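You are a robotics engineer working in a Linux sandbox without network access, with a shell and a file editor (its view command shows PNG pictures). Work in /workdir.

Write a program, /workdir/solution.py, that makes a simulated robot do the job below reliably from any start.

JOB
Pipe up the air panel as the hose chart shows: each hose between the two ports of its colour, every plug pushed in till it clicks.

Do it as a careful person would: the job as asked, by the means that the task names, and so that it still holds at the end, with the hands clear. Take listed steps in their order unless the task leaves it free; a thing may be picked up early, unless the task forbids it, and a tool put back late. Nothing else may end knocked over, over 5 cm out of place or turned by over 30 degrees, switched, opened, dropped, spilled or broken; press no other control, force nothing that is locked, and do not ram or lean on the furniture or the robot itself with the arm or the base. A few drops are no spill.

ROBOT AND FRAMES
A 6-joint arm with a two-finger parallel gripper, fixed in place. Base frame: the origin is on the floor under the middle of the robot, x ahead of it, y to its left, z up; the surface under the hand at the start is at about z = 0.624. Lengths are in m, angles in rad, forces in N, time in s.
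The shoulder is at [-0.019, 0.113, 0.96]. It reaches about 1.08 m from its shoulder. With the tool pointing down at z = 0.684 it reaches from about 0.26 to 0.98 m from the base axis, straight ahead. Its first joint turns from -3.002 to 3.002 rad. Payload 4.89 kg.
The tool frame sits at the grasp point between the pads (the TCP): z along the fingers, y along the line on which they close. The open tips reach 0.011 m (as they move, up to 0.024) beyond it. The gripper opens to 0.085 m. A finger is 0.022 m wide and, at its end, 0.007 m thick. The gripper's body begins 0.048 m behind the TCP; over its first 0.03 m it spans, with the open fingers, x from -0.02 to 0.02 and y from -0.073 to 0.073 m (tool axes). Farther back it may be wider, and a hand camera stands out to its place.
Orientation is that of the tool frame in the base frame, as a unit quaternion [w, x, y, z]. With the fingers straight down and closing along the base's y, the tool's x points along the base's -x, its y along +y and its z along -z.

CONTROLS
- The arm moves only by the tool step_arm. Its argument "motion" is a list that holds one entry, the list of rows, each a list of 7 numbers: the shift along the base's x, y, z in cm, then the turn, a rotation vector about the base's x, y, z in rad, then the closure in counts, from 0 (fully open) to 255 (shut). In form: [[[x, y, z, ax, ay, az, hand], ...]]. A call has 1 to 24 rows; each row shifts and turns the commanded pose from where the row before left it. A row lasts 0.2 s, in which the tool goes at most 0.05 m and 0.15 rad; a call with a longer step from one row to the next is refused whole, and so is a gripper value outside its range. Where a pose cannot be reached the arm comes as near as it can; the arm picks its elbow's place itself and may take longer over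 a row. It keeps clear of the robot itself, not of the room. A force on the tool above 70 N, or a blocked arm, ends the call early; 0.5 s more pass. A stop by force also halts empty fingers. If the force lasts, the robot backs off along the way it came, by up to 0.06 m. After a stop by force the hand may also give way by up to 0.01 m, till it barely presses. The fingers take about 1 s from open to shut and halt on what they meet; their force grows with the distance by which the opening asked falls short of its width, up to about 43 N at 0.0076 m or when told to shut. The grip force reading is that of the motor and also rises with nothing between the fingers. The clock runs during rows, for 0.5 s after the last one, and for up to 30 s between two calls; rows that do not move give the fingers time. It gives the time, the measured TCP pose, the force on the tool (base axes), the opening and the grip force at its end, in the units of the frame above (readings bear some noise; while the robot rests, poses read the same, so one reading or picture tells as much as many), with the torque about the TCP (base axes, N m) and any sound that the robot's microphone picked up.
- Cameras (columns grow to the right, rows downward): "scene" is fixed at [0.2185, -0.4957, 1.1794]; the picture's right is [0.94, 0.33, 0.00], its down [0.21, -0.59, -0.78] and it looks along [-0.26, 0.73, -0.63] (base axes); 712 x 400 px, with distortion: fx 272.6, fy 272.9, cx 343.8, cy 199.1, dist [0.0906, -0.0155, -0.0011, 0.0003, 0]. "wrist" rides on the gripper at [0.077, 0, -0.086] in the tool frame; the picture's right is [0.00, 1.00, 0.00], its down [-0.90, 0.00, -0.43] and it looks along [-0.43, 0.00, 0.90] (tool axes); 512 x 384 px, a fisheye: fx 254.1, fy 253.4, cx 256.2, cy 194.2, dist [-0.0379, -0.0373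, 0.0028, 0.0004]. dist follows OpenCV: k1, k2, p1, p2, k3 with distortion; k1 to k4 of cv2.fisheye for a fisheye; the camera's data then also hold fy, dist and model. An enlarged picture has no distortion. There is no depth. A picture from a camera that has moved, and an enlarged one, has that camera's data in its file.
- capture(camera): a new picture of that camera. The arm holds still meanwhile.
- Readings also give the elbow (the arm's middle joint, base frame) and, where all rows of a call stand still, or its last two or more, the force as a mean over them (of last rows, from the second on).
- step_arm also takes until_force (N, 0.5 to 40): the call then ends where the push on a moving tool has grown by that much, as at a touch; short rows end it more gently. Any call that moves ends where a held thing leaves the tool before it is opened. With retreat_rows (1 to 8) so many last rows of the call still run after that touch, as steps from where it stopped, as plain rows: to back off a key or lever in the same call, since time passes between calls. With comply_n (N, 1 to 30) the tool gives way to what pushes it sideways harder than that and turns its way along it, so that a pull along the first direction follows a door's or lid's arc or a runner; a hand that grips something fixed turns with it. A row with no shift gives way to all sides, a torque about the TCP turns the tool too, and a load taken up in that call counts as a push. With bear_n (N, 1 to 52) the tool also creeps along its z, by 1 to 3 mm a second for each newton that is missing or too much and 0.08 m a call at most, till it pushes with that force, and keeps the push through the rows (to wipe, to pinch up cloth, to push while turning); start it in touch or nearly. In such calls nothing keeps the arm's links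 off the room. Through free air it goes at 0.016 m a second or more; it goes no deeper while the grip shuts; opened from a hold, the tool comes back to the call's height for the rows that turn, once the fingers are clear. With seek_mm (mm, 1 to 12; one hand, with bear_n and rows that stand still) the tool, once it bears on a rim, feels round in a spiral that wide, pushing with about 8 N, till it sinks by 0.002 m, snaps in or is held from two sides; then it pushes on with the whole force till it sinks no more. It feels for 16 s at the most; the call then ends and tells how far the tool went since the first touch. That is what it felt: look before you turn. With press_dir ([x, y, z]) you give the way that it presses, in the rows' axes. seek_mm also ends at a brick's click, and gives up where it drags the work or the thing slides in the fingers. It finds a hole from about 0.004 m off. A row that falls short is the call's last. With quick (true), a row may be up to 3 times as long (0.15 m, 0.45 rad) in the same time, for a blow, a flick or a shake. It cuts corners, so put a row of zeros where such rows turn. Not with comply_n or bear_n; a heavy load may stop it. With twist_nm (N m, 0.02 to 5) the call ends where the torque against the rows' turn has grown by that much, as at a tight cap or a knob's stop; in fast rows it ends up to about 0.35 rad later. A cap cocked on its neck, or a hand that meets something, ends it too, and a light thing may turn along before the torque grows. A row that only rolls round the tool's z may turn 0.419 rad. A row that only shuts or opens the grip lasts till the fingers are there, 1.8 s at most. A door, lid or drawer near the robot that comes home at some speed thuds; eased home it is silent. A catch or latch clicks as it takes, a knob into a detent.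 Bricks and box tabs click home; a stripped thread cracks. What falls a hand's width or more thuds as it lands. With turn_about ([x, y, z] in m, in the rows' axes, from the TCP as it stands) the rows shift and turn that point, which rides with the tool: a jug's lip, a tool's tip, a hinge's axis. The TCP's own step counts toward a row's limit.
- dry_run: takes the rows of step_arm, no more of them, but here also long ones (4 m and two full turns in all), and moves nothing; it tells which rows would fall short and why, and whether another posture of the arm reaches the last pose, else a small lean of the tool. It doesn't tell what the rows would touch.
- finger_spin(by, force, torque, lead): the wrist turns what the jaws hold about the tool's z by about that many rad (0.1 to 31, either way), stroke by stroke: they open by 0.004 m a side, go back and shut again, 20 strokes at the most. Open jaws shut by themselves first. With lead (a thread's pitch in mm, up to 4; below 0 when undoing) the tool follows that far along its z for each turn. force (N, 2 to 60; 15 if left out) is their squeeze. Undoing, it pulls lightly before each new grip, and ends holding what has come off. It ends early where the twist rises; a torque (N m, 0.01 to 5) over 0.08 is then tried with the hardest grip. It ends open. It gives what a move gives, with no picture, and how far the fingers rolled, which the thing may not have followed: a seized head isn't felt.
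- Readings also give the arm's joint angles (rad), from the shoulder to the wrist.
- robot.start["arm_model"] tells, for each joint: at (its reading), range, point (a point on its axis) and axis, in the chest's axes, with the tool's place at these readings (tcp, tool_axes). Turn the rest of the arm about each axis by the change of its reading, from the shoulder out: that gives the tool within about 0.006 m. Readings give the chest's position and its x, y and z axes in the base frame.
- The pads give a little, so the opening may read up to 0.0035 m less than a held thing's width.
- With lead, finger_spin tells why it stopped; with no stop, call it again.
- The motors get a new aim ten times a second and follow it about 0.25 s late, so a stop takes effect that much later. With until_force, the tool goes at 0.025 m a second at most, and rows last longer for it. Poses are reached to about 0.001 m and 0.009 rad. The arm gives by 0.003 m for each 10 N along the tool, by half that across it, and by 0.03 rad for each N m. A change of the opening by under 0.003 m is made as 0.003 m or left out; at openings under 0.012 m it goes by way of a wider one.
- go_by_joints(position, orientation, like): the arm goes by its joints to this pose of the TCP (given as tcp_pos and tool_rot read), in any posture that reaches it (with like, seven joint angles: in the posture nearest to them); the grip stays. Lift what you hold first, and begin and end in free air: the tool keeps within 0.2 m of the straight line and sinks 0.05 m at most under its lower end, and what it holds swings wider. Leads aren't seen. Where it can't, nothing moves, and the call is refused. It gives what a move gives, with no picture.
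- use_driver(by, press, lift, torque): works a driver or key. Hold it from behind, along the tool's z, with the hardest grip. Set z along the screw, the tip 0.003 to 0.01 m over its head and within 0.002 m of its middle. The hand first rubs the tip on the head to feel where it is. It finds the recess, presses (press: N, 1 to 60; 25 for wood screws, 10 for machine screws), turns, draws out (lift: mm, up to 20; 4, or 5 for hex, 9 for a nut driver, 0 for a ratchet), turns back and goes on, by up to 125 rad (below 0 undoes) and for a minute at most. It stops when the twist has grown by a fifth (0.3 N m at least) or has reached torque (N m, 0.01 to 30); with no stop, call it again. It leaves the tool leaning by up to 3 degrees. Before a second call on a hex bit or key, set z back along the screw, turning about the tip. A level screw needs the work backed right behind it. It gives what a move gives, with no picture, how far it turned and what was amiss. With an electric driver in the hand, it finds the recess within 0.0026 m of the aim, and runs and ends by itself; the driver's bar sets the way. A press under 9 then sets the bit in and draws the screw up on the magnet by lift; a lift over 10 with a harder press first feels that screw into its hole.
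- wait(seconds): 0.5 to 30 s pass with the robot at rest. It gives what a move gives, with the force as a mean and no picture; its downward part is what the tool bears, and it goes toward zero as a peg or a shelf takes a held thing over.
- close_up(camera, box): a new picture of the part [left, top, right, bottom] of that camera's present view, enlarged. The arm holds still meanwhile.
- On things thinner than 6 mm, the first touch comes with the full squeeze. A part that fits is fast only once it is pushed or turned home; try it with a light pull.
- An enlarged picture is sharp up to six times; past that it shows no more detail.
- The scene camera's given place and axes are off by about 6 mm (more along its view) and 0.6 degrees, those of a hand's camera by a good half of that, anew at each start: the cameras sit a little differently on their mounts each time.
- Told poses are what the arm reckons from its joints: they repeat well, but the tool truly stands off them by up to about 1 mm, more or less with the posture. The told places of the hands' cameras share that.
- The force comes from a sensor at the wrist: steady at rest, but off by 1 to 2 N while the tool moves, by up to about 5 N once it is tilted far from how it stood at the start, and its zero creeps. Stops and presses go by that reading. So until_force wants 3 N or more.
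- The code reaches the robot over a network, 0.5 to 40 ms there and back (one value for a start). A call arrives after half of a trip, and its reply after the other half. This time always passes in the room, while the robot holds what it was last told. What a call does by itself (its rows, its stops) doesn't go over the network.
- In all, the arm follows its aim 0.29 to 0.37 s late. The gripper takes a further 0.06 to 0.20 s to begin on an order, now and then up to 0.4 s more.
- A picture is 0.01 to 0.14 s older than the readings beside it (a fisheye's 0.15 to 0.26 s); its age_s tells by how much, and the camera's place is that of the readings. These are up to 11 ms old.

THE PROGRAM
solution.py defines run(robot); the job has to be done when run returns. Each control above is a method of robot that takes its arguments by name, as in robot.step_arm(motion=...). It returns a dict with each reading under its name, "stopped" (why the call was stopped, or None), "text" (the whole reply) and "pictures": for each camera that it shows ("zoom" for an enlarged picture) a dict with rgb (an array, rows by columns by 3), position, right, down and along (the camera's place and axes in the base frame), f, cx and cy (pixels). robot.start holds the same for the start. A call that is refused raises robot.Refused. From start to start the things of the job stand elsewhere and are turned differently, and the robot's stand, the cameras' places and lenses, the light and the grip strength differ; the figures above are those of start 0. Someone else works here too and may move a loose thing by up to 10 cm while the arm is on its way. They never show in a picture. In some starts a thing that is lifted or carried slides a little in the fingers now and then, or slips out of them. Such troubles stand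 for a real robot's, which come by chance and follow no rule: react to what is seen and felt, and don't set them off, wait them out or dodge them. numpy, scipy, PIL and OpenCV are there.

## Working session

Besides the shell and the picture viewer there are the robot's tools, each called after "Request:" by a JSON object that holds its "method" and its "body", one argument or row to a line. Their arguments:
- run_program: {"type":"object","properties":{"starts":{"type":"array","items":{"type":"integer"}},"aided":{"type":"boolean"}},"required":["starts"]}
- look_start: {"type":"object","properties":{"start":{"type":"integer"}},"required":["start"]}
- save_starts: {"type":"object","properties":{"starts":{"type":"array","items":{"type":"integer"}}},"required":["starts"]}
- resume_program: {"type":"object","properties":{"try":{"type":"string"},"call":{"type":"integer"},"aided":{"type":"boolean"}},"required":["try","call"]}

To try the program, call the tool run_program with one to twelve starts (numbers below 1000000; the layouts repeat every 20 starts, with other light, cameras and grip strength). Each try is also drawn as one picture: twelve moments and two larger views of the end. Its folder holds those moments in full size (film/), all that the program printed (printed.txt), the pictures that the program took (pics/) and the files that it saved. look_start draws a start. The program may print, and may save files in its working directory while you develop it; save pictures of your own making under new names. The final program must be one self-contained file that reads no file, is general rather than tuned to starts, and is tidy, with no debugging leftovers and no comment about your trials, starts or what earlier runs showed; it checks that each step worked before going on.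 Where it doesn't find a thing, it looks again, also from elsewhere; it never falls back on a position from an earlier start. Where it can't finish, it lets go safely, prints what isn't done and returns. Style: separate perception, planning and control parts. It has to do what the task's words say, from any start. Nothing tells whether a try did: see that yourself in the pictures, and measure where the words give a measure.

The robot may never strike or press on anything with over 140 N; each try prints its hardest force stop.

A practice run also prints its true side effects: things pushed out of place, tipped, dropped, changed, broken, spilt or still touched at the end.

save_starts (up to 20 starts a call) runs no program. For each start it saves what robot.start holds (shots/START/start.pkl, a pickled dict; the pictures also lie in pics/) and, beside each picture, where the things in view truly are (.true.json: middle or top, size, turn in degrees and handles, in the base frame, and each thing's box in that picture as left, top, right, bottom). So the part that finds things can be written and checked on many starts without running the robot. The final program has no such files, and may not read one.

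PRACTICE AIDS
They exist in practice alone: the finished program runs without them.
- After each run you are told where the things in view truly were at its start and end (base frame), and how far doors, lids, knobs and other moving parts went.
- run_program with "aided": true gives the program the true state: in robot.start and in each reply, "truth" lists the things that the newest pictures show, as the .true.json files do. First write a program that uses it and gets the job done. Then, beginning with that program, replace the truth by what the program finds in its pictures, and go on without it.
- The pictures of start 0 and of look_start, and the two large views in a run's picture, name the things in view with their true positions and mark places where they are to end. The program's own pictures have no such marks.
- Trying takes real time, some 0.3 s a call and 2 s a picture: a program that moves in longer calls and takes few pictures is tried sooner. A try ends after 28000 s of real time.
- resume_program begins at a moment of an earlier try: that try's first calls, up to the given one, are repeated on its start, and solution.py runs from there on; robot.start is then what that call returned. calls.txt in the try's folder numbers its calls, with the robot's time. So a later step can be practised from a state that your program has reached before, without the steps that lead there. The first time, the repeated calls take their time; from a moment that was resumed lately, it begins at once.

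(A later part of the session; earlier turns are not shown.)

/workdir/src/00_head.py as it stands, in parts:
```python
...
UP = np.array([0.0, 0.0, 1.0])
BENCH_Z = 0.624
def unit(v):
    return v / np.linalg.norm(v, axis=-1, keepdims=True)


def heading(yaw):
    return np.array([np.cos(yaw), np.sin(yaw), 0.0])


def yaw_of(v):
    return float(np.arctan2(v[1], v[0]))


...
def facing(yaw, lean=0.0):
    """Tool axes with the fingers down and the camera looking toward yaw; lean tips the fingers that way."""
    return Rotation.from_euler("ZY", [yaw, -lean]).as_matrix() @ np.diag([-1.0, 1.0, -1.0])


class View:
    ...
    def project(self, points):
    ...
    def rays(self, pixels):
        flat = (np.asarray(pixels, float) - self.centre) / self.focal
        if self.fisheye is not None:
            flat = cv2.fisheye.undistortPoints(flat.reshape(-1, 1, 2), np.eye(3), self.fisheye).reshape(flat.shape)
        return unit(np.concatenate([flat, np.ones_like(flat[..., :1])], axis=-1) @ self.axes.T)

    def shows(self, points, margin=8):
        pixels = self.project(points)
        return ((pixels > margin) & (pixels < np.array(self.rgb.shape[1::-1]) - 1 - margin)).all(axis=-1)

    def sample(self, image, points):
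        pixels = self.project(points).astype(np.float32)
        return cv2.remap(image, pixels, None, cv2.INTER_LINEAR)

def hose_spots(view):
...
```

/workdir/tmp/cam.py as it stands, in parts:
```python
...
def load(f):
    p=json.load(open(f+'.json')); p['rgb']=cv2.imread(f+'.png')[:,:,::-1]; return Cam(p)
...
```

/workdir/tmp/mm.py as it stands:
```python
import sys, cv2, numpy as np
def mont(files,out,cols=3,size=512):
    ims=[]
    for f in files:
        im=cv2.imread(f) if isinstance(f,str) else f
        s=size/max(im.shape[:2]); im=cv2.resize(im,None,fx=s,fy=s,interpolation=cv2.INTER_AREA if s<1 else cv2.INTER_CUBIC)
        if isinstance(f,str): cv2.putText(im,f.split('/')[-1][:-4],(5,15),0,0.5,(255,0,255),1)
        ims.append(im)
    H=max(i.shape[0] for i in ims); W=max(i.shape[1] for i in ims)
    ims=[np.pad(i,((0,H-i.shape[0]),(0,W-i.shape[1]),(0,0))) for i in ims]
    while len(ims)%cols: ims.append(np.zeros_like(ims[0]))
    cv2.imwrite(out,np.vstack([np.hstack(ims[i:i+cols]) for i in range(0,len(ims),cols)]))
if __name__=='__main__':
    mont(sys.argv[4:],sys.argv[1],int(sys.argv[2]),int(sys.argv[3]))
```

Request:
{"method": "run_program", "body": {
  "starts": [0,1,2,3,4,5,6,7,8,9]
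}}

```text
start 0: the program ran to its end; ended at 3 s after 3 calls; force stops 0; side effects: none; picture: runs/006_start0/film.png
truly, at the start (base frame, m): yellow hose middle [0.205, 0.537, 0.628]; yellow plug middle [0.31, 0.625, 0.631], turned -64.0 degrees; yellow plug middle [0.339, 0.567, 0.631], turned -64.0 degrees; blue hose middle [0.323, 0.455, 0.628]; blue plug middle [0.41, 0.561, 0.631], turned -53.0 degrees; blue plug middle [0.448, 0.51, 0.631], turned -53.0 degrees; green hose middle [0.396, 0.385, 0.628]; green plug middle [0.495, 0.48, 0.631], turned -59.0 degrees; green plug middle [0.528, 0.425, 0.631], turned -59.0 degrees; black hose middle [0.52, 0.284, 0.628]; black plug middle [0.592, 0.4, 0.631], turned -45.0 degrees; black plug middle [0.637, 0.355, 0.631], turned -45.0 degrees; red hose middle [0.617, 0.193, 0.63]; red plug middle [0.686, 0.308, 0.631], turned -44.0 degrees; red plug middle [0.719, 0.281, 0.631], turned -36.0 degrees; orange hose middle [0.602, 0.124, 0.629]
truly, at the end (base frame, m): yellow hose middle [0.205, 0.537, 0.628]; yellow plug middle [0.31, 0.625, 0.631], turned -64.0 degrees; yellow plug middle [0.339, 0.567, 0.631], turned -64.0 degrees; blue hose middle [0.323, 0.455, 0.628]; blue plug middle [0.41, 0.561, 0.631], turned -53.0 degrees; blue plug middle [0.448, 0.51, 0.631], turned -53.0 degrees; green hose middle [0.396, 0.385, 0.628]; green plug middle [0.495, 0.48, 0.631], turned -59.0 degrees; green plug middle [0.528, 0.425, 0.631], turned -59.0 degrees; black hose middle [0.52, 0.284, 0.628]; black plug middle [0.592, 0.4, 0.631], turned -45.0 degrees; black plug middle [0.637, 0.355, 0.631], turned -45.0 degrees; red hose middle [0.617, 0.193, 0.63]; red plug middle [0.686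, 0.308, 0.631], turned -44.0 degrees; red plug middle [0.719, 0.281, 0.631], turned -36.0 degrees; orange hose middle [0.602, 0.124, 0.629]

start 1: the program ran to its end; ended at 3 s after 3 calls; force stops 0; side effects: none; picture: runs/006_start1/film.png
truly, at the start (base frame, m): yellow hose middle [0.141, 0.69, 0.617]; yellow plug middle [0.221, 0.802, 0.62], turned -49.0 degrees; yellow plug middle [0.263, 0.754, 0.62], turned -49.0 degrees; blue hose middle [0.273, 0.534, 0.617]; blue plug middle [0.281, 0.67, 0.62], turned -17.0 degrees; blue plug middle [0.342, 0.652, 0.62], turned -17.0 degrees; green hose middle [0.327, 0.534, 0.62]; green plug middle [0.393, 0.648, 0.622], turned 157.0 degrees; green plug middle [0.445, 0.581, 0.62], turned 105.0 degrees; black hose middle [0.445, 0.418, 0.617]; black plug middle [0.493, 0.538, 0.62], turned -39.0 degrees; black plug middle [0.535, 0.525, 0.62], turned -29.0 degrees; red hose middle [0.558, 0.371, 0.619]; red plug middle [0.575, 0.505, 0.62], turned -21.0 degrees; red plug middle [0.626, 0.49, 0.62], turned -17.0 degrees; orange hose middle [0.599, 0.33, 0.619]
truly, at the end (base frame, m): yellow hose middle [0.141, 0.69, 0.617]; yellow plug middle [0.221, 0.802, 0.62], turned -49.0 degrees; yellow plug middle [0.263, 0.754, 0.62], turned -49.0 degrees; blue hose middle [0.273, 0.534, 0.617]; blue plug middle [0.281, 0.67, 0.62], turned -17.0 degrees; blue plug middle [0.342, 0.652, 0.62], turned -17.0 degrees; green hose middle [0.327, 0.534, 0.62]; green plug middle [0.393, 0.648, 0.622], turned 157.0 degrees; green plug middle [0.445, 0.581, 0.62], turned 105.0 degrees; black hose middle [0.445, 0.418, 0.617]; black plug middle [0.493, 0.538, 0.62], turned -39.0 degrees; black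 plug middle [0.535, 0.525, 0.62], turned -29.0 degrees; red hose middle [0.558, 0.371, 0.619]; red plug middle [0.575, 0.505, 0.62], turned -21.0 degrees; red plug middle [0.626, 0.49, 0.62], turned -17.0 degrees; orange hose middle [0.599, 0.33, 0.619]

start 2: the program ran to its end; ended at 3 s after 3 calls; force stops 0; side effects: none; picture: runs/006_start2/film.png
truly, at the start (base frame, m): yellow hose middle [0.278, 0.707, 0.619]; yellow plug middle [0.385, 0.793, 0.622], turned -65.0 degrees; yellow plug middle [0.412, 0.735, 0.622], turned -65.0 degrees; blue hose middle [0.421, 0.507, 0.621]; blue plug middle [0.418, 0.645, 0.622], turned -13.0 degrees; blue plug middle [0.477, 0.629, 0.622], turned -10.0 degrees; green hose middle [0.478, 0.452, 0.621]; green plug middle [0.516, 0.572, 0.623], turned -34.0 degrees; green plug middle [0.566, 0.566, 0.622], turned -28.0 degrees; black hose middle [0.559, 0.415, 0.619]; black plug middle [0.622, 0.537, 0.622], turned -41.0 degrees; black plug middle [0.67, 0.494, 0.622], turned -41.0 degrees; red hose middle [0.616, 0.328, 0.621]; red plug middle [0.698, 0.433, 0.622], turned -48.0 degrees; red plug middle [0.709, 0.419, 0.622], turned -36.0 degrees; orange hose middle [0.693, 0.303, 0.621]
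truly, at the end (base frame, m): yellow hose middle [0.278, 0.707, 0.619]; yellow plug middle [0.385, 0.793, 0.622], turned -65.0 degrees; yellow plug middle [0.412, 0.735, 0.622], turned -65.0 degrees; blue hose middle [0.421, 0.507, 0.621]; blue plug middle [0.418, 0.645, 0.622], turned -13.0 degrees; blue plug middle [0.477, 0.629, 0.622], turned -10.0 degrees; green hose middle [0.478, 0.452, 0.621]; green plug middle [0.516, 0.572, 0.623], turned -34.0 degrees; green plug middle [0.566, 0.566, 0.622], turned -28.0 degrees; black hose middle [0.559, 0.415, 0.619]; black plug middle [0.622, 0.537, 0.622], turned -41.0 degrees; black plug middle [0.67, 0.494, 0.622], turned -41.0 degrees; red hose middle [0.616, 0.328, 0.621]; red plug middle [0.698, 0.433, 0.622], turned -48.0 degrees; red plug middle [0.709, 0.419, 0.622], turned -36.0 degrees; orange hose middle [0.693, 0.303, 0.621]

start 3: the program ran to its end; ended at 3 s after 3 calls; force stops 0; side effects: none; picture: runs/006_start3/film.png
truly, at the start (base frame, m): yellow hose middle [0.201, 0.594, 0.621]; yellow plug middle [0.213, 0.726, 0.624], turned -11.0 degrees; yellow plug middle [0.276, 0.714, 0.624], turned -11.0 degrees; blue hose middle [0.24, 0.511, 0.621]; blue plug middle [0.271, 0.644, 0.624], turned -27.0 degrees; blue plug middle [0.328, 0.615, 0.624], turned -27.0 degrees; green hose middle [0.352, 0.45, 0.623]; green plug middle [0.413, 0.576, 0.624], turned -39.0 degrees; green plug middle [0.455, 0.532, 0.624], turned -35.0 degrees; black hose middle [0.396, 0.39, 0.623]; black plug middle [0.482, 0.491, 0.625], turned -57.0 degrees; black plug middle [0.528, 0.443, 0.624], turned -56.0 degrees; red hose middle [0.494, 0.258, 0.621]; red plug middle [0.531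, 0.389, 0.624], turned -29.0 degrees; red plug middle [0.587, 0.358, 0.624], turned -29.0 degrees; orange hose middle [0.621, 0.232, 0.621]
truly, at the end (base frame, m): yellow hose middle [0.201, 0.594, 0.621]; yellow plug middle [0.213, 0.726, 0.624], turned -11.0 degrees; yellow plug middle [0.276, 0.714, 0.624], turned -11.0 degrees; blue hose middle [0.24, 0.511, 0.621]; blue plug middle [0.271, 0.644, 0.624], turned -27.0 degrees; blue plug middle [0.328, 0.615, 0.624], turned -27.0 degrees; green hose middle [0.352, 0.45, 0.623]; green plug middle [0.413, 0.576, 0.624], turned -39.0 degrees; green plug middle [0.455, 0.532, 0.624], turned -35.0 degrees; black hose middle [0.396, 0.39, 0.623]; black plug middle [0.482, 0.491, 0.625], turned -57.0 degrees; black plug middle [0.528, 0.443, 0.624], turned -56.0 degrees; red hose middle [0.494, 0.258, 0.621]; red plug middle [0.531, 0.389, 0.624], turned -29.0 degrees; red plug middle [0.587, 0.358, 0.624], turned -29.0 degrees; orange hose middle [0.621, 0.232, 0.621]

start 4: the program ran to its end; ended at 3 s after 3 calls; force stops 0; side effects: none; picture: runs/006_start4/film.png
truly, at the start (base frame, m): yellow hose middle [0.099, 0.594, 0.626]; yellow plug middle [0.207, 0.679, 0.629], turned -65.0 degrees; yellow plug middle [0.234, 0.621, 0.629], turned -65.0 degrees; blue hose middle [0.223, 0.449, 0.628]; blue plug middle [0.324, 0.547, 0.629], turned -61.0 degrees; blue plug middle [0.366, 0.455, 0.629], turned -74.0 degrees; green hose middle [0.317, 0.433, 0.626]; green plug middle [0.384, 0.554, 0.629], turned -43.0 degrees; green plug middle [0.437, 0.502, 0.629], turned -46.0 degrees; black hose middle [0.431, 0.319, 0.627]; black plug middle [0.447, 0.455, 0.629], turned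 -20.0 degrees; black plug middle [0.512, 0.432, 0.629], turned -23.0 degrees; red hose middle [0.409, 0.298, 0.63]; red plug middle [0.512, 0.375, 0.629], turned 131.0 degrees; red plug middle [0.54, 0.314, 0.629], turned 95.0 degrees; orange hose middle [0.567, 0.19, 0.626]
truly, at the end (base frame, m): yellow hose middle [0.099, 0.594, 0.626]; yellow plug middle [0.207, 0.679, 0.629], turned -65.0 degrees; yellow plug middle [0.234, 0.621, 0.629], turned -65.0 degrees; blue hose middle [0.223, 0.449, 0.628]; blue plug middle [0.324, 0.547, 0.629], turned -61.0 degrees; blue plug middle [0.366, 0.455, 0.629], turned -74.0 degrees; green hose middle [0.317, 0.433, 0.626]; green plug middle [0.384, 0.554, 0.629], turned -43.0 degrees; green plug middle [0.437, 0.502, 0.629], turned -46.0 degrees; black hose middle [0.431, 0.319, 0.627]; black plug middle [0.447, 0.455, 0.629], turned -20.0 degrees; black plug middle [0.512, 0.432, 0.629], turned -23.0 degrees; red hose middle [0.409, 0.298, 0.63]; red plug middle [0.512, 0.375, 0.629], turned 131.0 degrees; red plug middle [0.54, 0.314, 0.629], turned 95.0 degrees; orange hose middle [0.567, 0.19, 0.626]

start 5: the program ran to its end; ended at 2 s after 3 calls; force stops 0; side effects: none; picture: runs/006_start5/film.png
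truly, at the start (base frame, m): yellow hose middle [0.274, 0.516, 0.625]; yellow plug middle [0.283, 0.652, 0.628], turned -21.0 degrees; yellow plug middle [0.346, 0.635, 0.628], turned -17.0 degrees; blue hose middle [0.295, 0.41, 0.626]; blue plug middle [0.367, 0.521, 0.628], turned 153.0 degrees; blue plug middle [0.403, 0.475, 0.63], turned 113.0 degrees; green hose middle [0.406, 0.309, 0.628]; green plug middle [0.43, 0.438, 0.628], turned -22.0 degrees; green plug middle [0.445, 0.437, 0.628], turned -6.0 degrees; black hose middle [0.436, 0.259, 0.626]; black plug middle [0.523, 0.359, 0.628], turned 143.0 degrees; black plug middle [0.563, 0.279, 0.63], turned 92.0 degrees; red hose middle [0.505, 0.185, 0.625]; red plug middle [0.602, 0.282, 0.628], turned -59.0 degrees; red plug middle [0.636, 0.227, 0.628], turned -59.0 degrees; orange hose middle [0.522, 0.081, 0.625]
truly, at the end (base frame, m): yellow hose middle [0.274, 0.516, 0.625]; yellow plug middle [0.283, 0.652, 0.628], turned -21.0 degrees; yellow plug middle [0.346, 0.635, 0.628], turned -17.0 degrees; blue hose middle [0.295, 0.41, 0.626]; blue plug middle [0.367, 0.521, 0.628], turned 153.0 degrees; blue plug middle [0.403, 0.475, 0.63], turned 113.0 degrees; green hose middle [0.406, 0.309, 0.628]; green plug middle [0.43, 0.438, 0.628], turned -22.0 degrees; green plug middle [0.445, 0.437, 0.628], turned -6.0 degrees; black hose middle [0.436, 0.259, 0.626]; black plug middle [0.523, 0.359, 0.628], turned 143.0 degrees; black plug middle [0.563, 0.279, 0.63], turned 92.0 degrees; red hose middle [0.505, 0.185, 0.625]; red plug middle [0.602, 0.282, 0.628], turned -59.0 degrees; red plug middle [0.636, 0.227, 0.628], turned -59.0 degrees; orange hose middle [0.522, 0.081, 0.625]

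start 6: the program ran to its end; ended at 3 s after 3 calls; force stops 0; side effects: none; picture: runs/006_start6/film.png
truly, at the start (base frame, m): yellow hose middle [0.256, 0.495, 0.618]; yellow plug middle [0.338, 0.605, 0.621], turned -50.0 degrees; yellow plug middle [0.379, 0.556, 0.621], turned -50.0 degrees; blue hose middle [0.339, 0.274, 0.618]; blue plug middle [0.399, 0.404, 0.621], turned -40.0 degrees; blue plug middle [0.474, 0.322, 0.621], turned -56.0 degrees; green hose middle [0.43, 0.298, 0.619]; green plug middle [0.466, 0.431, 0.621], turned -30.0 degrees; green plug middle [0.534, 0.392, 0.621], turned -34.0 degrees; black hose middle [0.487, 0.256, 0.621]; black plug middle [0.59, 0.338, 0.621], turned 142.0 degrees; black plug middle [0.567, 0.367, 0.621], turned 133.0 degrees; red hose middle [0.541, 0.173, 0.618]; red plug middle [0.656, 0.231, 0.621], turned -79.0 degrees; red plug middle [0.674, 0.205, 0.621], turned -65.0 degrees; orange hose middle [0.731, -0.009, 0.618]
truly, at the end (base frame, m): yellow hose middle [0.256, 0.495, 0.618]; yellow plug middle [0.338, 0.605, 0.621], turned -50.0 degrees; yellow plug middle [0.379, 0.556, 0.621], turned -50.0 degrees; blue hose middle [0.339, 0.274, 0.618]; blue plug middle [0.399, 0.404, 0.621], turned -40.0 degrees; blue plug middle [0.474, 0.322, 0.621], turned -56.0 degrees; green hose middle [0.43, 0.298, 0.619]; green plug middle [0.466, 0.431, 0.621], turned -30.0 degrees; green plug middle [0.534, 0.392, 0.621], turned -34.0 degrees; black hose middle [0.487, 0.256, 0.621]; black plug middle [0.59, 0.338, 0.621], turned 142.0 degrees; black plug middle [0.567, 0.367, 0.621], turned 133.0 degrees; red hose middle [0.541, 0.173, 0.618]; red plug middle [0.656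, 0.231, 0.621], turned -79.0 degrees; red plug middle [0.674, 0.205, 0.621], turned -65.0 degrees; orange hose middle [0.731, -0.009, 0.618]

start 7: the program ran to its end; ended at 3 s after 3 calls; force stops 0; side effects: none; picture: runs/006_start7/film.png
truly, at the start (base frame, m): yellow hose middle [0.165, 0.563, 0.616]; yellow plug middle [0.169, 0.7, 0.619], turned -15.0 degrees; yellow plug middle [0.231, 0.684, 0.619], turned -15.0 degrees; blue hose middle [0.198, 0.486, 0.618]; blue plug middle [0.264, 0.592, 0.621], turned 157.0 degrees; blue plug middle [0.307, 0.562, 0.619], turned 119.0 degrees; green hose middle [0.297, 0.41, 0.616]; green plug middle [0.38, 0.517, 0.619], turned -50.0 degrees; green plug middle [0.416, 0.477, 0.619], turned -50.0 degrees; black hose middle [0.383, 0.379, 0.616]; black plug middle [0.477, 0.478, 0.619], turned -58.0 degrees; black plug middle [0.512, 0.424, 0.619], turned -57.0 degrees; red hose middle [0.504, 0.266, 0.618]; red plug middle [0.573, 0.388, 0.619], turned -41.0 degrees; red plug middle [0.612, 0.343, 0.619], turned -39.0 degrees; orange hose middle [0.501, 0.17, 0.618]
truly, at the end (base frame, m): yellow hose middle [0.165, 0.563, 0.616]; yellow plug middle [0.169, 0.7, 0.619], turned -15.0 degrees; yellow plug middle [0.231, 0.684, 0.619], turned -15.0 degrees; blue hose middle [0.198, 0.486, 0.618]; blue plug middle [0.264, 0.592, 0.621], turned 157.0 degrees; blue plug middle [0.307, 0.562, 0.619], turned 119.0 degrees; green hose middle [0.297, 0.41, 0.616]; green plug middle [0.38, 0.517, 0.619], turned -50.0 degrees; green plug middle [0.416, 0.477, 0.619], turned -50.0 degrees; black hose middle [0.383, 0.379, 0.616]; black plug middle [0.477, 0.478, 0.619], turned -58.0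 degrees; black plug middle [0.512, 0.424, 0.619], turned -57.0 degrees; red hose middle [0.504, 0.266, 0.618]; red plug middle [0.573, 0.388, 0.619], turned -41.0 degrees; red plug middle [0.612, 0.343, 0.619], turned -39.0 degrees; orange hose middle [0.501, 0.17, 0.618]

start 8: the program ran to its end; ended at 3 s after 3 calls; force stops 0; side effects: none; picture: runs/006_start8/film.png
truly, at the start (base frame, m): yellow hose middle [0.139, 0.565, 0.624]; yellow plug middle [0.249, 0.647, 0.627], turned -67.0 degrees; yellow plug middle [0.274, 0.588, 0.627], turned -67.0 degrees; blue hose middle [0.219, 0.46, 0.624]; blue plug middle [0.309, 0.563, 0.627], turned -55.0 degrees; blue plug middle [0.346, 0.511, 0.627], turned -55.0 degrees; green hose middle [0.344, 0.344, 0.626]; green plug middle [0.412, 0.466, 0.627], turned -41.0 degrees; green plug middle [0.447, 0.426, 0.627], turned -36.0 degrees; black hose middle [0.407, 0.304, 0.626]; black plug middle [0.495, 0.404, 0.627], turned -55.0 degrees; black plug middle [0.536, 0.359, 0.627], turned -55.0 degrees; red hose middle [0.499, 0.184, 0.624]; red plug middle [0.574, 0.299, 0.627], turned -47.0 degrees; red plug middle [0.618, 0.252, 0.627], turned -47.0 degrees; orange hose middle [0.627, 0.086, 0.624]
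truly, at the end (base frame, m): yellow hose middle [0.139, 0.565, 0.624]; yellow plug middle [0.249, 0.647, 0.627], turned -67.0 degrees; yellow plug middle [0.274, 0.588, 0.627], turned -67.0 degrees; blue hose middle [0.219, 0.46, 0.624]; blue plug middle [0.309, 0.563, 0.627], turned -55.0 degrees; blue plug middle [0.346, 0.511, 0.627], turned -55.0 degrees; green hose middle [0.344, 0.344, 0.626]; green plug middle [0.412, 0.466, 0.627], turned -41.0 degrees; green plug middle [0.447, 0.426, 0.627], turned -36.0 degrees; black hose middle [0.407, 0.304, 0.626]; black plug middle [0.495, 0.404, 0.627], turned -55.0 degrees; black plug middle [0.536, 0.359, 0.627], turned -55.0 degrees; red hose middle [0.499, 0.184, 0.624]; red plug middle [0.574, 0.299, 0.627], turned -47.0 degrees; red plug middle [0.618, 0.252, 0.627], turned -47.0 degrees; orange hose middle [0.627, 0.086, 0.624]

start 9: the program ran to its end; ended at 3 s after 3 calls; force stops 0; side effects: none; picture: runs/006_start9/film.png
truly, at the start (base frame, m): yellow hose middle [0.182, 0.559, 0.626]; yellow plug middle [0.23, 0.688, 0.626], turned -32.0 degrees; yellow plug middle [0.279, 0.653, 0.626], turned -33.0 degrees; blue hose middle [0.23, 0.605, 0.623]; blue plug middle [0.287, 0.735, 0.626], turned -35.0 degrees; blue plug middle [0.326, 0.692, 0.626], turned -30.0 degrees; green hose middle [0.26, 0.566, 0.627]; green plug middle [0.381, 0.62, 0.626], turned -78.0 degrees; green plug middle [0.391, 0.596, 0.626], turned -66.0 degrees; black hose middle [0.44, 0.383, 0.626]; black plug middle [0.459, 0.522, 0.626], turned -18.0 degrees; black plug middle [0.498, 0.499, 0.627], turned -13.0 degrees; red hose middle [0.49, 0.343, 0.626]; red plug middle [0.554,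 0.459, 0.626], turned -42.0 degrees; red plug middle [0.581, 0.441, 0.627], turned -30.0 degrees; orange hose middle [0.512, 0.316, 0.627]
truly, at the end (base frame, m): yellow hose middle [0.182, 0.559, 0.626]; yellow plug middle [0.23, 0.688, 0.626], turned -32.0 degrees; yellow plug middle [0.279, 0.653, 0.626], turned -33.0 degrees; blue hose middle [0.23, 0.605, 0.623]; blue plug middle [0.287, 0.735, 0.626], turned -35.0 degrees; blue plug middle [0.326, 0.692, 0.626], turned -30.0 degrees; green hose middle [0.26, 0.566, 0.627]; green plug middle [0.381, 0.62, 0.626], turned -78.0 degrees; green plug middle [0.391, 0.596, 0.626], turned -66.0 degrees; black hose middle [0.44, 0.383, 0.626]; black plug middle [0.459, 0.522, 0.626], turned -18.0 degrees; black plug middle [0.498, 0.499, 0.627], turned -13.0 degrees; red hose middle [0.49, 0.343, 0.626]; red plug middle [0.554, 0.459, 0.626], turned -42.0 degrees; red plug middle [0.581, 0.441, 0.627], turned -30.0 degrees; orange hose middle [0.512, 0.316, 0.627]
```

```bash
cd /workdir; python3 tmp/mm.py tmp/a.png 3 512 $(ls runs/*/pics/002_wrist.png | tail -9)
```

```text
(no output)
```

View /workdir/tmp/a.png

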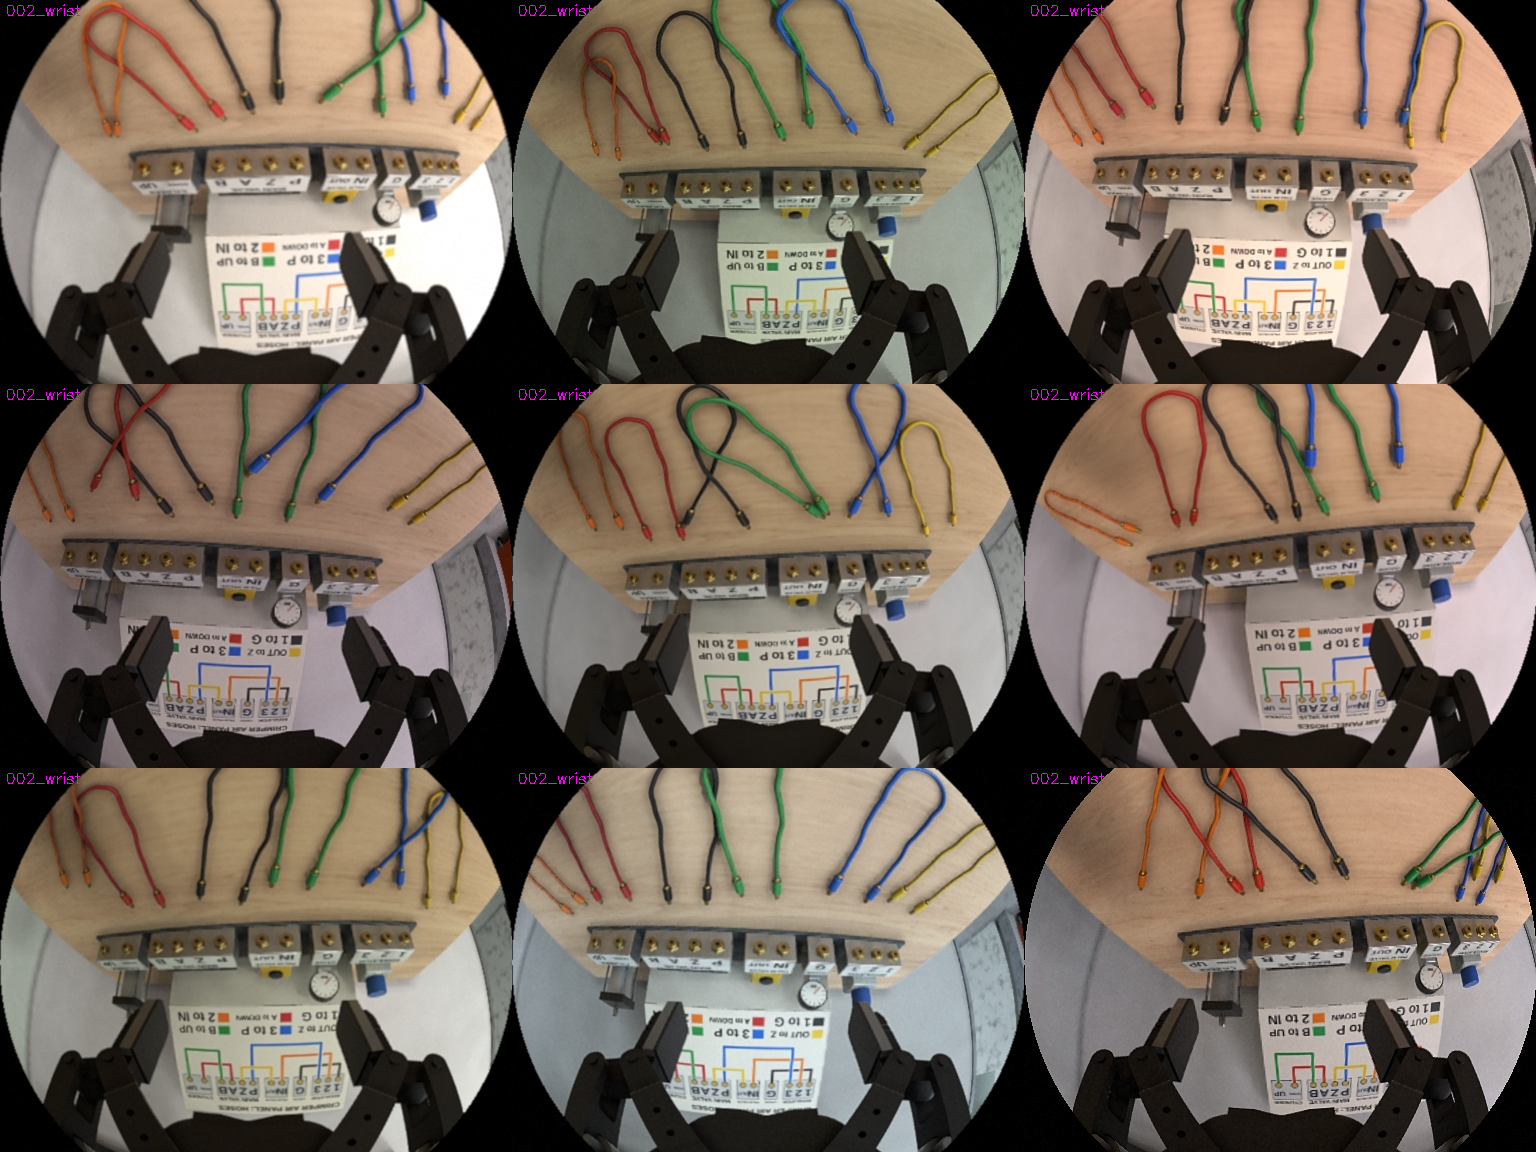

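```bash
cd /workdir; cat > src/10_panel.py <<'E'

PORT_HEIGHT = 0.045
PORT_OFFSETS = np.cumsum([-0.29, 0.04, 0.04, 0.07, 0.07, 0.04, 0.07, 0.04, 0.04, 0.04, 0.07, 0.06])
BORE_RADIUS = 0.0041


@dataclass
class Panel:
    """The row of ports, from left to right as the robot sees it."""
    ports: np.ndarray

    def __post_init__(self):
        self.middle = (self.ports[0] + self.ports[-1]) / 2
        self.right = unit((PORT_OFFSETS - PORT_OFFSETS.mean()) @ self.ports * [1, 1, 0])
        self.inward = np.cross(UP, self.right)
        self.yaw = yaw_of(self.inward)
        self.bench_z = self.ports[:, 2].mean() - PORT_HEIGHT

    def at(self, side, front, height):
        """The point so far right of the row's middle, in front of the ports and above the bench."""
        side, front, height = (np.asarray(v, float)[..., None] for v in (side, front, height))
        return self.middle * [1, 1, 0] + side * self.right - front * self.inward + (self.bench_z + height) * UP

    def place_of(self, point):
        offset = point - self.middle
        return offset @ self.right, -offset @ self.inward, point[..., 2] - self.bench_z


def plane_grid(centre, across, down, half_width, half_height, step):
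    columns, rows = (np.arange(-round(half / step), round(half / step) + 1) * step for half in (half_width, half_height))
    return centre + columns[None, :, None] * across + rows[:, None, None] * down


def peaks(score, spacing, least):
    rows, columns = np.nonzero((score == ndimage.maximum_filter(score, spacing)) & (score > least))
    order = np.argsort(-score[rows, columns])
    return rows[order], columns[order]


def find_port_row(view):
    """The panel, roughly: brass spots in a line, spaced as its ports are."""
    below = np.array([*view.position[:2], BENCH_Z + PORT_HEIGHT])
    grid = plane_grid(below, heading(0), heading(np.pi / 2), 0.7, 0.7, 0.003)
    r, g, b = np.moveaxis(view.sample(view.rgb, grid).astype(np.float32), 2, 0)
    brass = (np.minimum(r, g) - b) / (r + 25)
    spot = cv2.GaussianBlur(brass, (0, 0), 1.8)
    spot -= cv2.morphologyEx(spot, cv2.MORPH_OPEN, np.ones((13, 13)))
    rows, columns = peaks(spot, 7, 0.05)
    spots = grid[rows[:250], columns[:250]]
    best_score, best = 0, None
    for first, last in ((0, 11), (1, 9), (3, 10), (2, 8)):
        spans = (spots[None] - spots[:, None]) / (PORT_OFFSETS[last] - PORT_OFFSETS[first])
        leftmost, rightmost = np.nonzero((np.abs(np.linalg.norm(spans, axis=2) - 1) < 0.1)
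                                         & (np.cross(spans, spots[:, None] - below)[..., 2] > 0.05))
        for i, j in zip(leftmost, rightmost):
            row = spots[i] + np.outer(PORT_OFFSETS - PORT_OFFSETS[first], spans[i, j])
            miss = np.linalg.norm(row[:, None] - spots, axis=2).min(axis=1)
            score = np.clip(1 - (miss / 0.011) ** 2, 0, 1).sum()
            if score > best_score:
                best_score, best = score, view.position + (row - view.position) / np.linalg.norm(spans[i, j])
    print('row score', best_score, len(spots))  #DBG
    return Panel(best) if best_score > 8.5 else None


def find_bore(view, panel, port, reach):
    """Where the picture shows the middle of a port's bore, in the plane of the port's face, or None."""
    step, half = 0.0002, 0.006
    grid = plane_grid(port, panel.right, UP, reach + half, reach + half, step)
    r, g, b = np.moveaxis(view.sample(view.rgb, grid).astype(np.float32), 2, 0)
    radius = np.linalg.norm(plane_grid(0, panel.right, UP, half, half, step), axis=2)
    pattern = np.clip((radius - BORE_RADIUS) / 0.0006 + 0.5, 0, 1).astype(np.float32)
    face = (r + g) / 2 - b
    match = cv2.matchTemplate(face, pattern, cv2.TM_CCOEFF_NORMED)
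    _, score, _, (column, row) = cv2.minMaxLoc(match)
    if score < 0.75 or not (0 < row < len(match) - 1 and 0 < column < len(match) - 1):
        return None
    shift = [(a - c) / (2 * (a - 2 * m + c))
             for a, m, c in (match[row, column - 1:column + 2], match[row - 1:row + 2, column])]
    middle = len(match) // 2
    return port + step * ((column + shift[0] - middle) * panel.right + (row + shift[1] - middle) * UP)


def fit_panel(pictures, rough):
    """The ports and the camera's true seat on its mount, from the bores as seen from many sides."""
    panel, mount = rough, np.zeros(6)
    for reach in (0.016, 0.004):
        sightings = []
        for picture in pictures:
            view = View(picture, mount)
            bores = {i: find_bore(view, panel, port, reach) for i, port in enumerate(panel.ports) if view.shows(port)}
            seen = [i for i, bore in bores.items() if bore is not None]
            if seen:
                sightings.append((picture, seen, view.project([bores[i] for i in seen])))
        if sum(len(seen) for _, seen, _ in sightings) < 20:
            return None

        def row_of(values):
            return values[6:9] + np.outer(PORT_OFFSETS, heading(values[9]))

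        def misses(values):
            ports, errors = row_of(values) + values[10:].reshape(-1, 3), []
            for picture, seen, pixels in sightings:
                view = View(picture, values[:6])
                errors.append(np.cross(view.rays(pixels), ports[seen] - view.position).ravel() / 0.0003)
            return np.concatenate(errors + [values[:3] / 0.004, values[3:6] / 0.008, values[10:] / 0.0005])

        guess = np.concatenate([mount, panel.middle, [yaw_of(panel.right)], np.zeros(panel.ports.size)])
        fit = least_squares(misses, guess, loss="soft_l1", x_scale=0.001)
        panel, mount = Panel(row_of(fit.x) + fit.x[10:].reshape(-1, 3)), fit.x[:6]
        print('fit', [len(s[1]) for s in sightings], 'rms mm %.2f' % (0.3 * np.sqrt(np.mean(fit.fun[:-42] ** 2) * 3)), np.round(mount * 1000, 1), 'dev', np.round(np.abs(fit.x[10:].reshape(-1, 3)).max(0) * 1000, 1))  #DBG
    return (panel, mount) if np.median(np.abs(fit.fun)) < 1.5 else None
E
python3 - <<'E'
s=open('/workdir/src/00_head.py').read()
s=s.replace('''    def sample(self''','''    def shows(self, points, margin=8):
        pixels = self.project(points)
        return ((pixels > margin) & (pixels < np.array(self.rgb.shape[1::-1]) - 1 - margin)).all(axis=-1)

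    def sample(self''')
open('/workdir/src/00_head.py','w').write(s)
E
cat > tmp/ld.py <<'E'
import json, glob, pickle, time, sys
def pic(f):
    f=f[:-4] if f.endswith('.png') else f
    p=json.load(open(f+'.json')); p['rgb']=cv2.imread(f+'.png')[:,:,::-1]; return p
def truth(s): return json.load(open(f'/workdir/shots/{s%20}/pics/000_scene.true.json'))['things']
def true_z(s): return np.median([t['centre'][2] for t in truth(s) if 'plug' in t['name']])-0.007
np.set_printoptions(precision=4,suppress=True,linewidth=200)
sys.path.insert(0,'/workdir/tmp')
from mm import mont
E
cat > tmp/t3.py <<'E'
for f in ['src/00_head.py','src/10_panel.py','tmp/ld.py']: exec(open(f).read())
for s in range(10):
    t=time.time()
    p=find_port_row(View(pic(f'runs/006_start{s}/pics/002_wrist')))
    print(s,round(time.time()-t,1),p and (p.middle,round(np.degrees(p.yaw),1),round(p.bench_z-true_z(s),4),np.linalg.norm(p.ports[[0,-1],:2],axis=1)))
    if s==0:
        r=fit_panel([pic(f) for f in sorted(glob.glob('runs/003_start0/pics/*zoom.png'))],p); print(r[0].ports)
E
python3 tmp/t3.py
```

```text
row score 10.061607813673888 57
0 0.1 (array([0.5859, 0.4819, 0.669 ]), np.float64(49.8), np.float64(-0.0), array([0.7619, 0.8595]))
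fit [7, 6, 3, 4] rms mm 0.09 [ 0.1 -0.6 -2.2 -1.1 -0.5  1.6] dev [0.2 0.1 0.1]
fit [5, 7, 6, 3, 1, 4, 1, 4, 1, 4, 2, 4, 2] rms mm 0.26 [ 0.3 -0.8 -1.9 -0.4 -1.9  1.9] dev [0.4 0.4 0.3]
[[0.3574 0.6627 0.6688]
 [0.3879 0.6365 0.6687]
 [0.4184 0.6103 0.6688]
 [0.4708 0.5644 0.669 ]
 [0.5239 0.5191 0.6687]
 [0.5543 0.4931 0.6686]
 [0.6074 0.4475 0.6685]
 [0.6375 0.4212 0.6687]
 [0.6678 0.395  0.6688]
 [0.698  0.3689 0.6689]
 [0.751  0.3232 0.6687]
 [0.7966 0.284  0.6688]]
row score 11.123520214429314 42
1 0.1 (array([0.5192, 0.6592, 0.6583]), np.float64(48.1), np.float64(0.0003), array([0.9051, 0.8702]))
row score 10.318557475582278 65
2 0.1 (array([0.654 , 0.6184, 0.6619]), np.float64(45.8), np.float64(0.0019), array([0.9341, 0.9569]))
row score 11.235912847483089 38
3 0.1 (array([0.5299, 0.5747, 0.6625]), np.float64(49.6), np.float64(0.0005), array([0.823 , 0.8444]))
row score 11.746413164178817 53
4 0.1 (array([0.5233, 0.5425, 0.6702]), np.float64(43.1), np.float64(0.0032), array([0.8212, 0.7938]))
row score 11.148009015777616 51
5 0.1 (array([0.5759, 0.4545, 0.6628]), np.float64(38.2), np.float64(-0.0032), array([0.7894, 0.7883]))
row score 11.010093362372857 56
6 0.1 (array([0.6003, 0.4065, 0.6594]), np.float64(43.8), np.float64(0.0004), array([0.7343, 0.8247]))
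row score 10.936686643625151 49
7 0.1 (array([0.527 , 0.5284, 0.6574]), np.float64(51.6), np.float64(0.0004), array([0.7692, 0.8308]))
row score 10.040775903285299 72
8 0.1 (array([0.5259, 0.5032, 0.6635]), np.float64(41.6), np.float64(-0.0015), array([0.7935, 0.7733]))
row score 10.23212938200655 58
9 0.1 (array([0.5034, 0.6291, 0.6639]), np.float64(50.7), np.float64(-0.0001), array([0.8591, 0.8535]))
```

```bash
cd /workdir; cat > src/50_arm.py <<'E'

class Arm:
    """Moves the tool along straight lines and takes pictures with the hand's camera."""

    def __init__(self, robot):
        self.robot = robot
        self.reading = robot.start
        self.closure = 0.0
        self.mount = np.zeros(6)
        self.sounds = []

    @property
    def position(self):
        return np.array(self.reading["tcp_pos"], float)

    @property
    def axes(self):
        return Rotation.from_quat(np.roll(self.reading["tool_rot"], -1)).as_matrix()

    @property
    def force(self):
        return np.array(self.reading.get("mean force", self.reading["ft_force"]), float)

    @property
    def width(self):
        return self.reading["width"]

    def _rows(self, shift, turn, pace):
        count = int(np.ceil(max(np.linalg.norm(shift) / pace, np.linalg.norm(turn) / 0.13, 1)))
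        return [[*map(float, shift * 100 / count), *map(float, turn / count), self.closure]] * count

    def _run(self, rows, **options):
        for first in range(0, len(rows), 24):
            self.reading = self.robot.step_arm(motion=[rows[first:first + 24]], **options)
            if self.reading.get("heard"):
                self.sounds.append(str(self.reading["heard"]))
                print('      heard', self.reading['heard'], self.reading['clock'])  #DBG
            if self.reading["stopped"]:
                print('      stop', self.reading['stopped'][:90], self.reading['clock'], self.force)  #DBG
                return False
        return True

    def _still(self, count):
        return [[0.0] * 6 + [self.closure]] * count

    def shift(self, shift, turn=np.zeros(3), pace=0.04, settle=2, **options):
        """Moves the aim by so much; tells whether the move ran to its end."""
        return self._run(self._rows(shift, turn, pace) + self._still(settle), **options)

    def move(self, position, axes=None, **options):
        turn = np.zeros(3) if axes is None else Rotation.from_matrix(axes @ self.axes.T).as_rotvec()
        return self.shift(position - self.position, turn, **options)

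    def rest(self):
        self._run(self._still(3))

    def set_opening(self, width):
        self.closure = float(np.clip(255 * (1 - width / 0.0855), 0, 255))
        self._run(self._still(1))

    def place_camera(self, position, axes):
        return self.move(position - axes @ CAMERA_IN_TOOL, axes)

    def wide_view(self):
        return View(self.robot.capture(camera="wrist")["pictures"]["wrist"], self.mount)

    def close_view(self, box):
        return View(self.robot.close_up(camera="wrist", box=[int(v) for v in box])["pictures"]["zoom"], self.mount)

CAMERA_IN_TOOL = np.array([0.077, 0.0, -0.086])
E
cat src/00_head.py src/10_panel.py src/50_arm.py - > solution.py <<'E'
def run(robot):
    a=Arm(robot); out={}
    m=np.median(hose_spots(View(robot.start['pictures']['wrist'])),0)
    yaw=yaw_of(m)
    a.move(m-0.10*heading(yaw)+0.22*UP,facing(yaw,0.7))
    P=find_port_row(a.wide_view())
    a.place_camera(P.at(0,0.22,0.24),facing(P.yaw,1.45))
    a.wide_view()
    out['chart']=a.close_view([136,0,376,230]).picture
    pics=[]
    for side,front,height,turn,lean in [(0,0.22,0.17,0,0.85),(-0.2,0.2,0.17,0,0.8),(-0.3,0.10,0.22,-0.7,0.3),(-0.19,0.11,0.20,0,0.15),(-0.06,0.10,0.22,0.7,0.3),(0,0.11,0.20,0,0.15),(0.06,0.10,0.22,-0.7,0.3),(0.19,0.11,0.20,0,0.15),(0.3,0.10,0.22,0.7,0.3),(0.2,0.2,0.17,0,0.8)]:
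        a.place_camera(P.at(side,front,height),facing(P.yaw+turn,lean))
        pics.append(a.close_view([116,80,396,235]).picture)
    P,a.mount=fit_panel(pics,P)
    out.update(cal=pics,ports=P.ports,mount=a.mount,survey=[])
    print('bench %.4f'%P.bench_z,np.round(np.linalg.norm(P.ports[[0,-1],:2],axis=1),3))
    for side in (0.32,0,-0.32):
        a.place_camera(P.at(side,0.23,0.40),facing(P.yaw))
        out['survey'].append(a.close_view([126,0,386,230]).picture)
    import pickle; pickle.dump(out,open('out.pkl','wb'))
E
```

```text
(no output)
```

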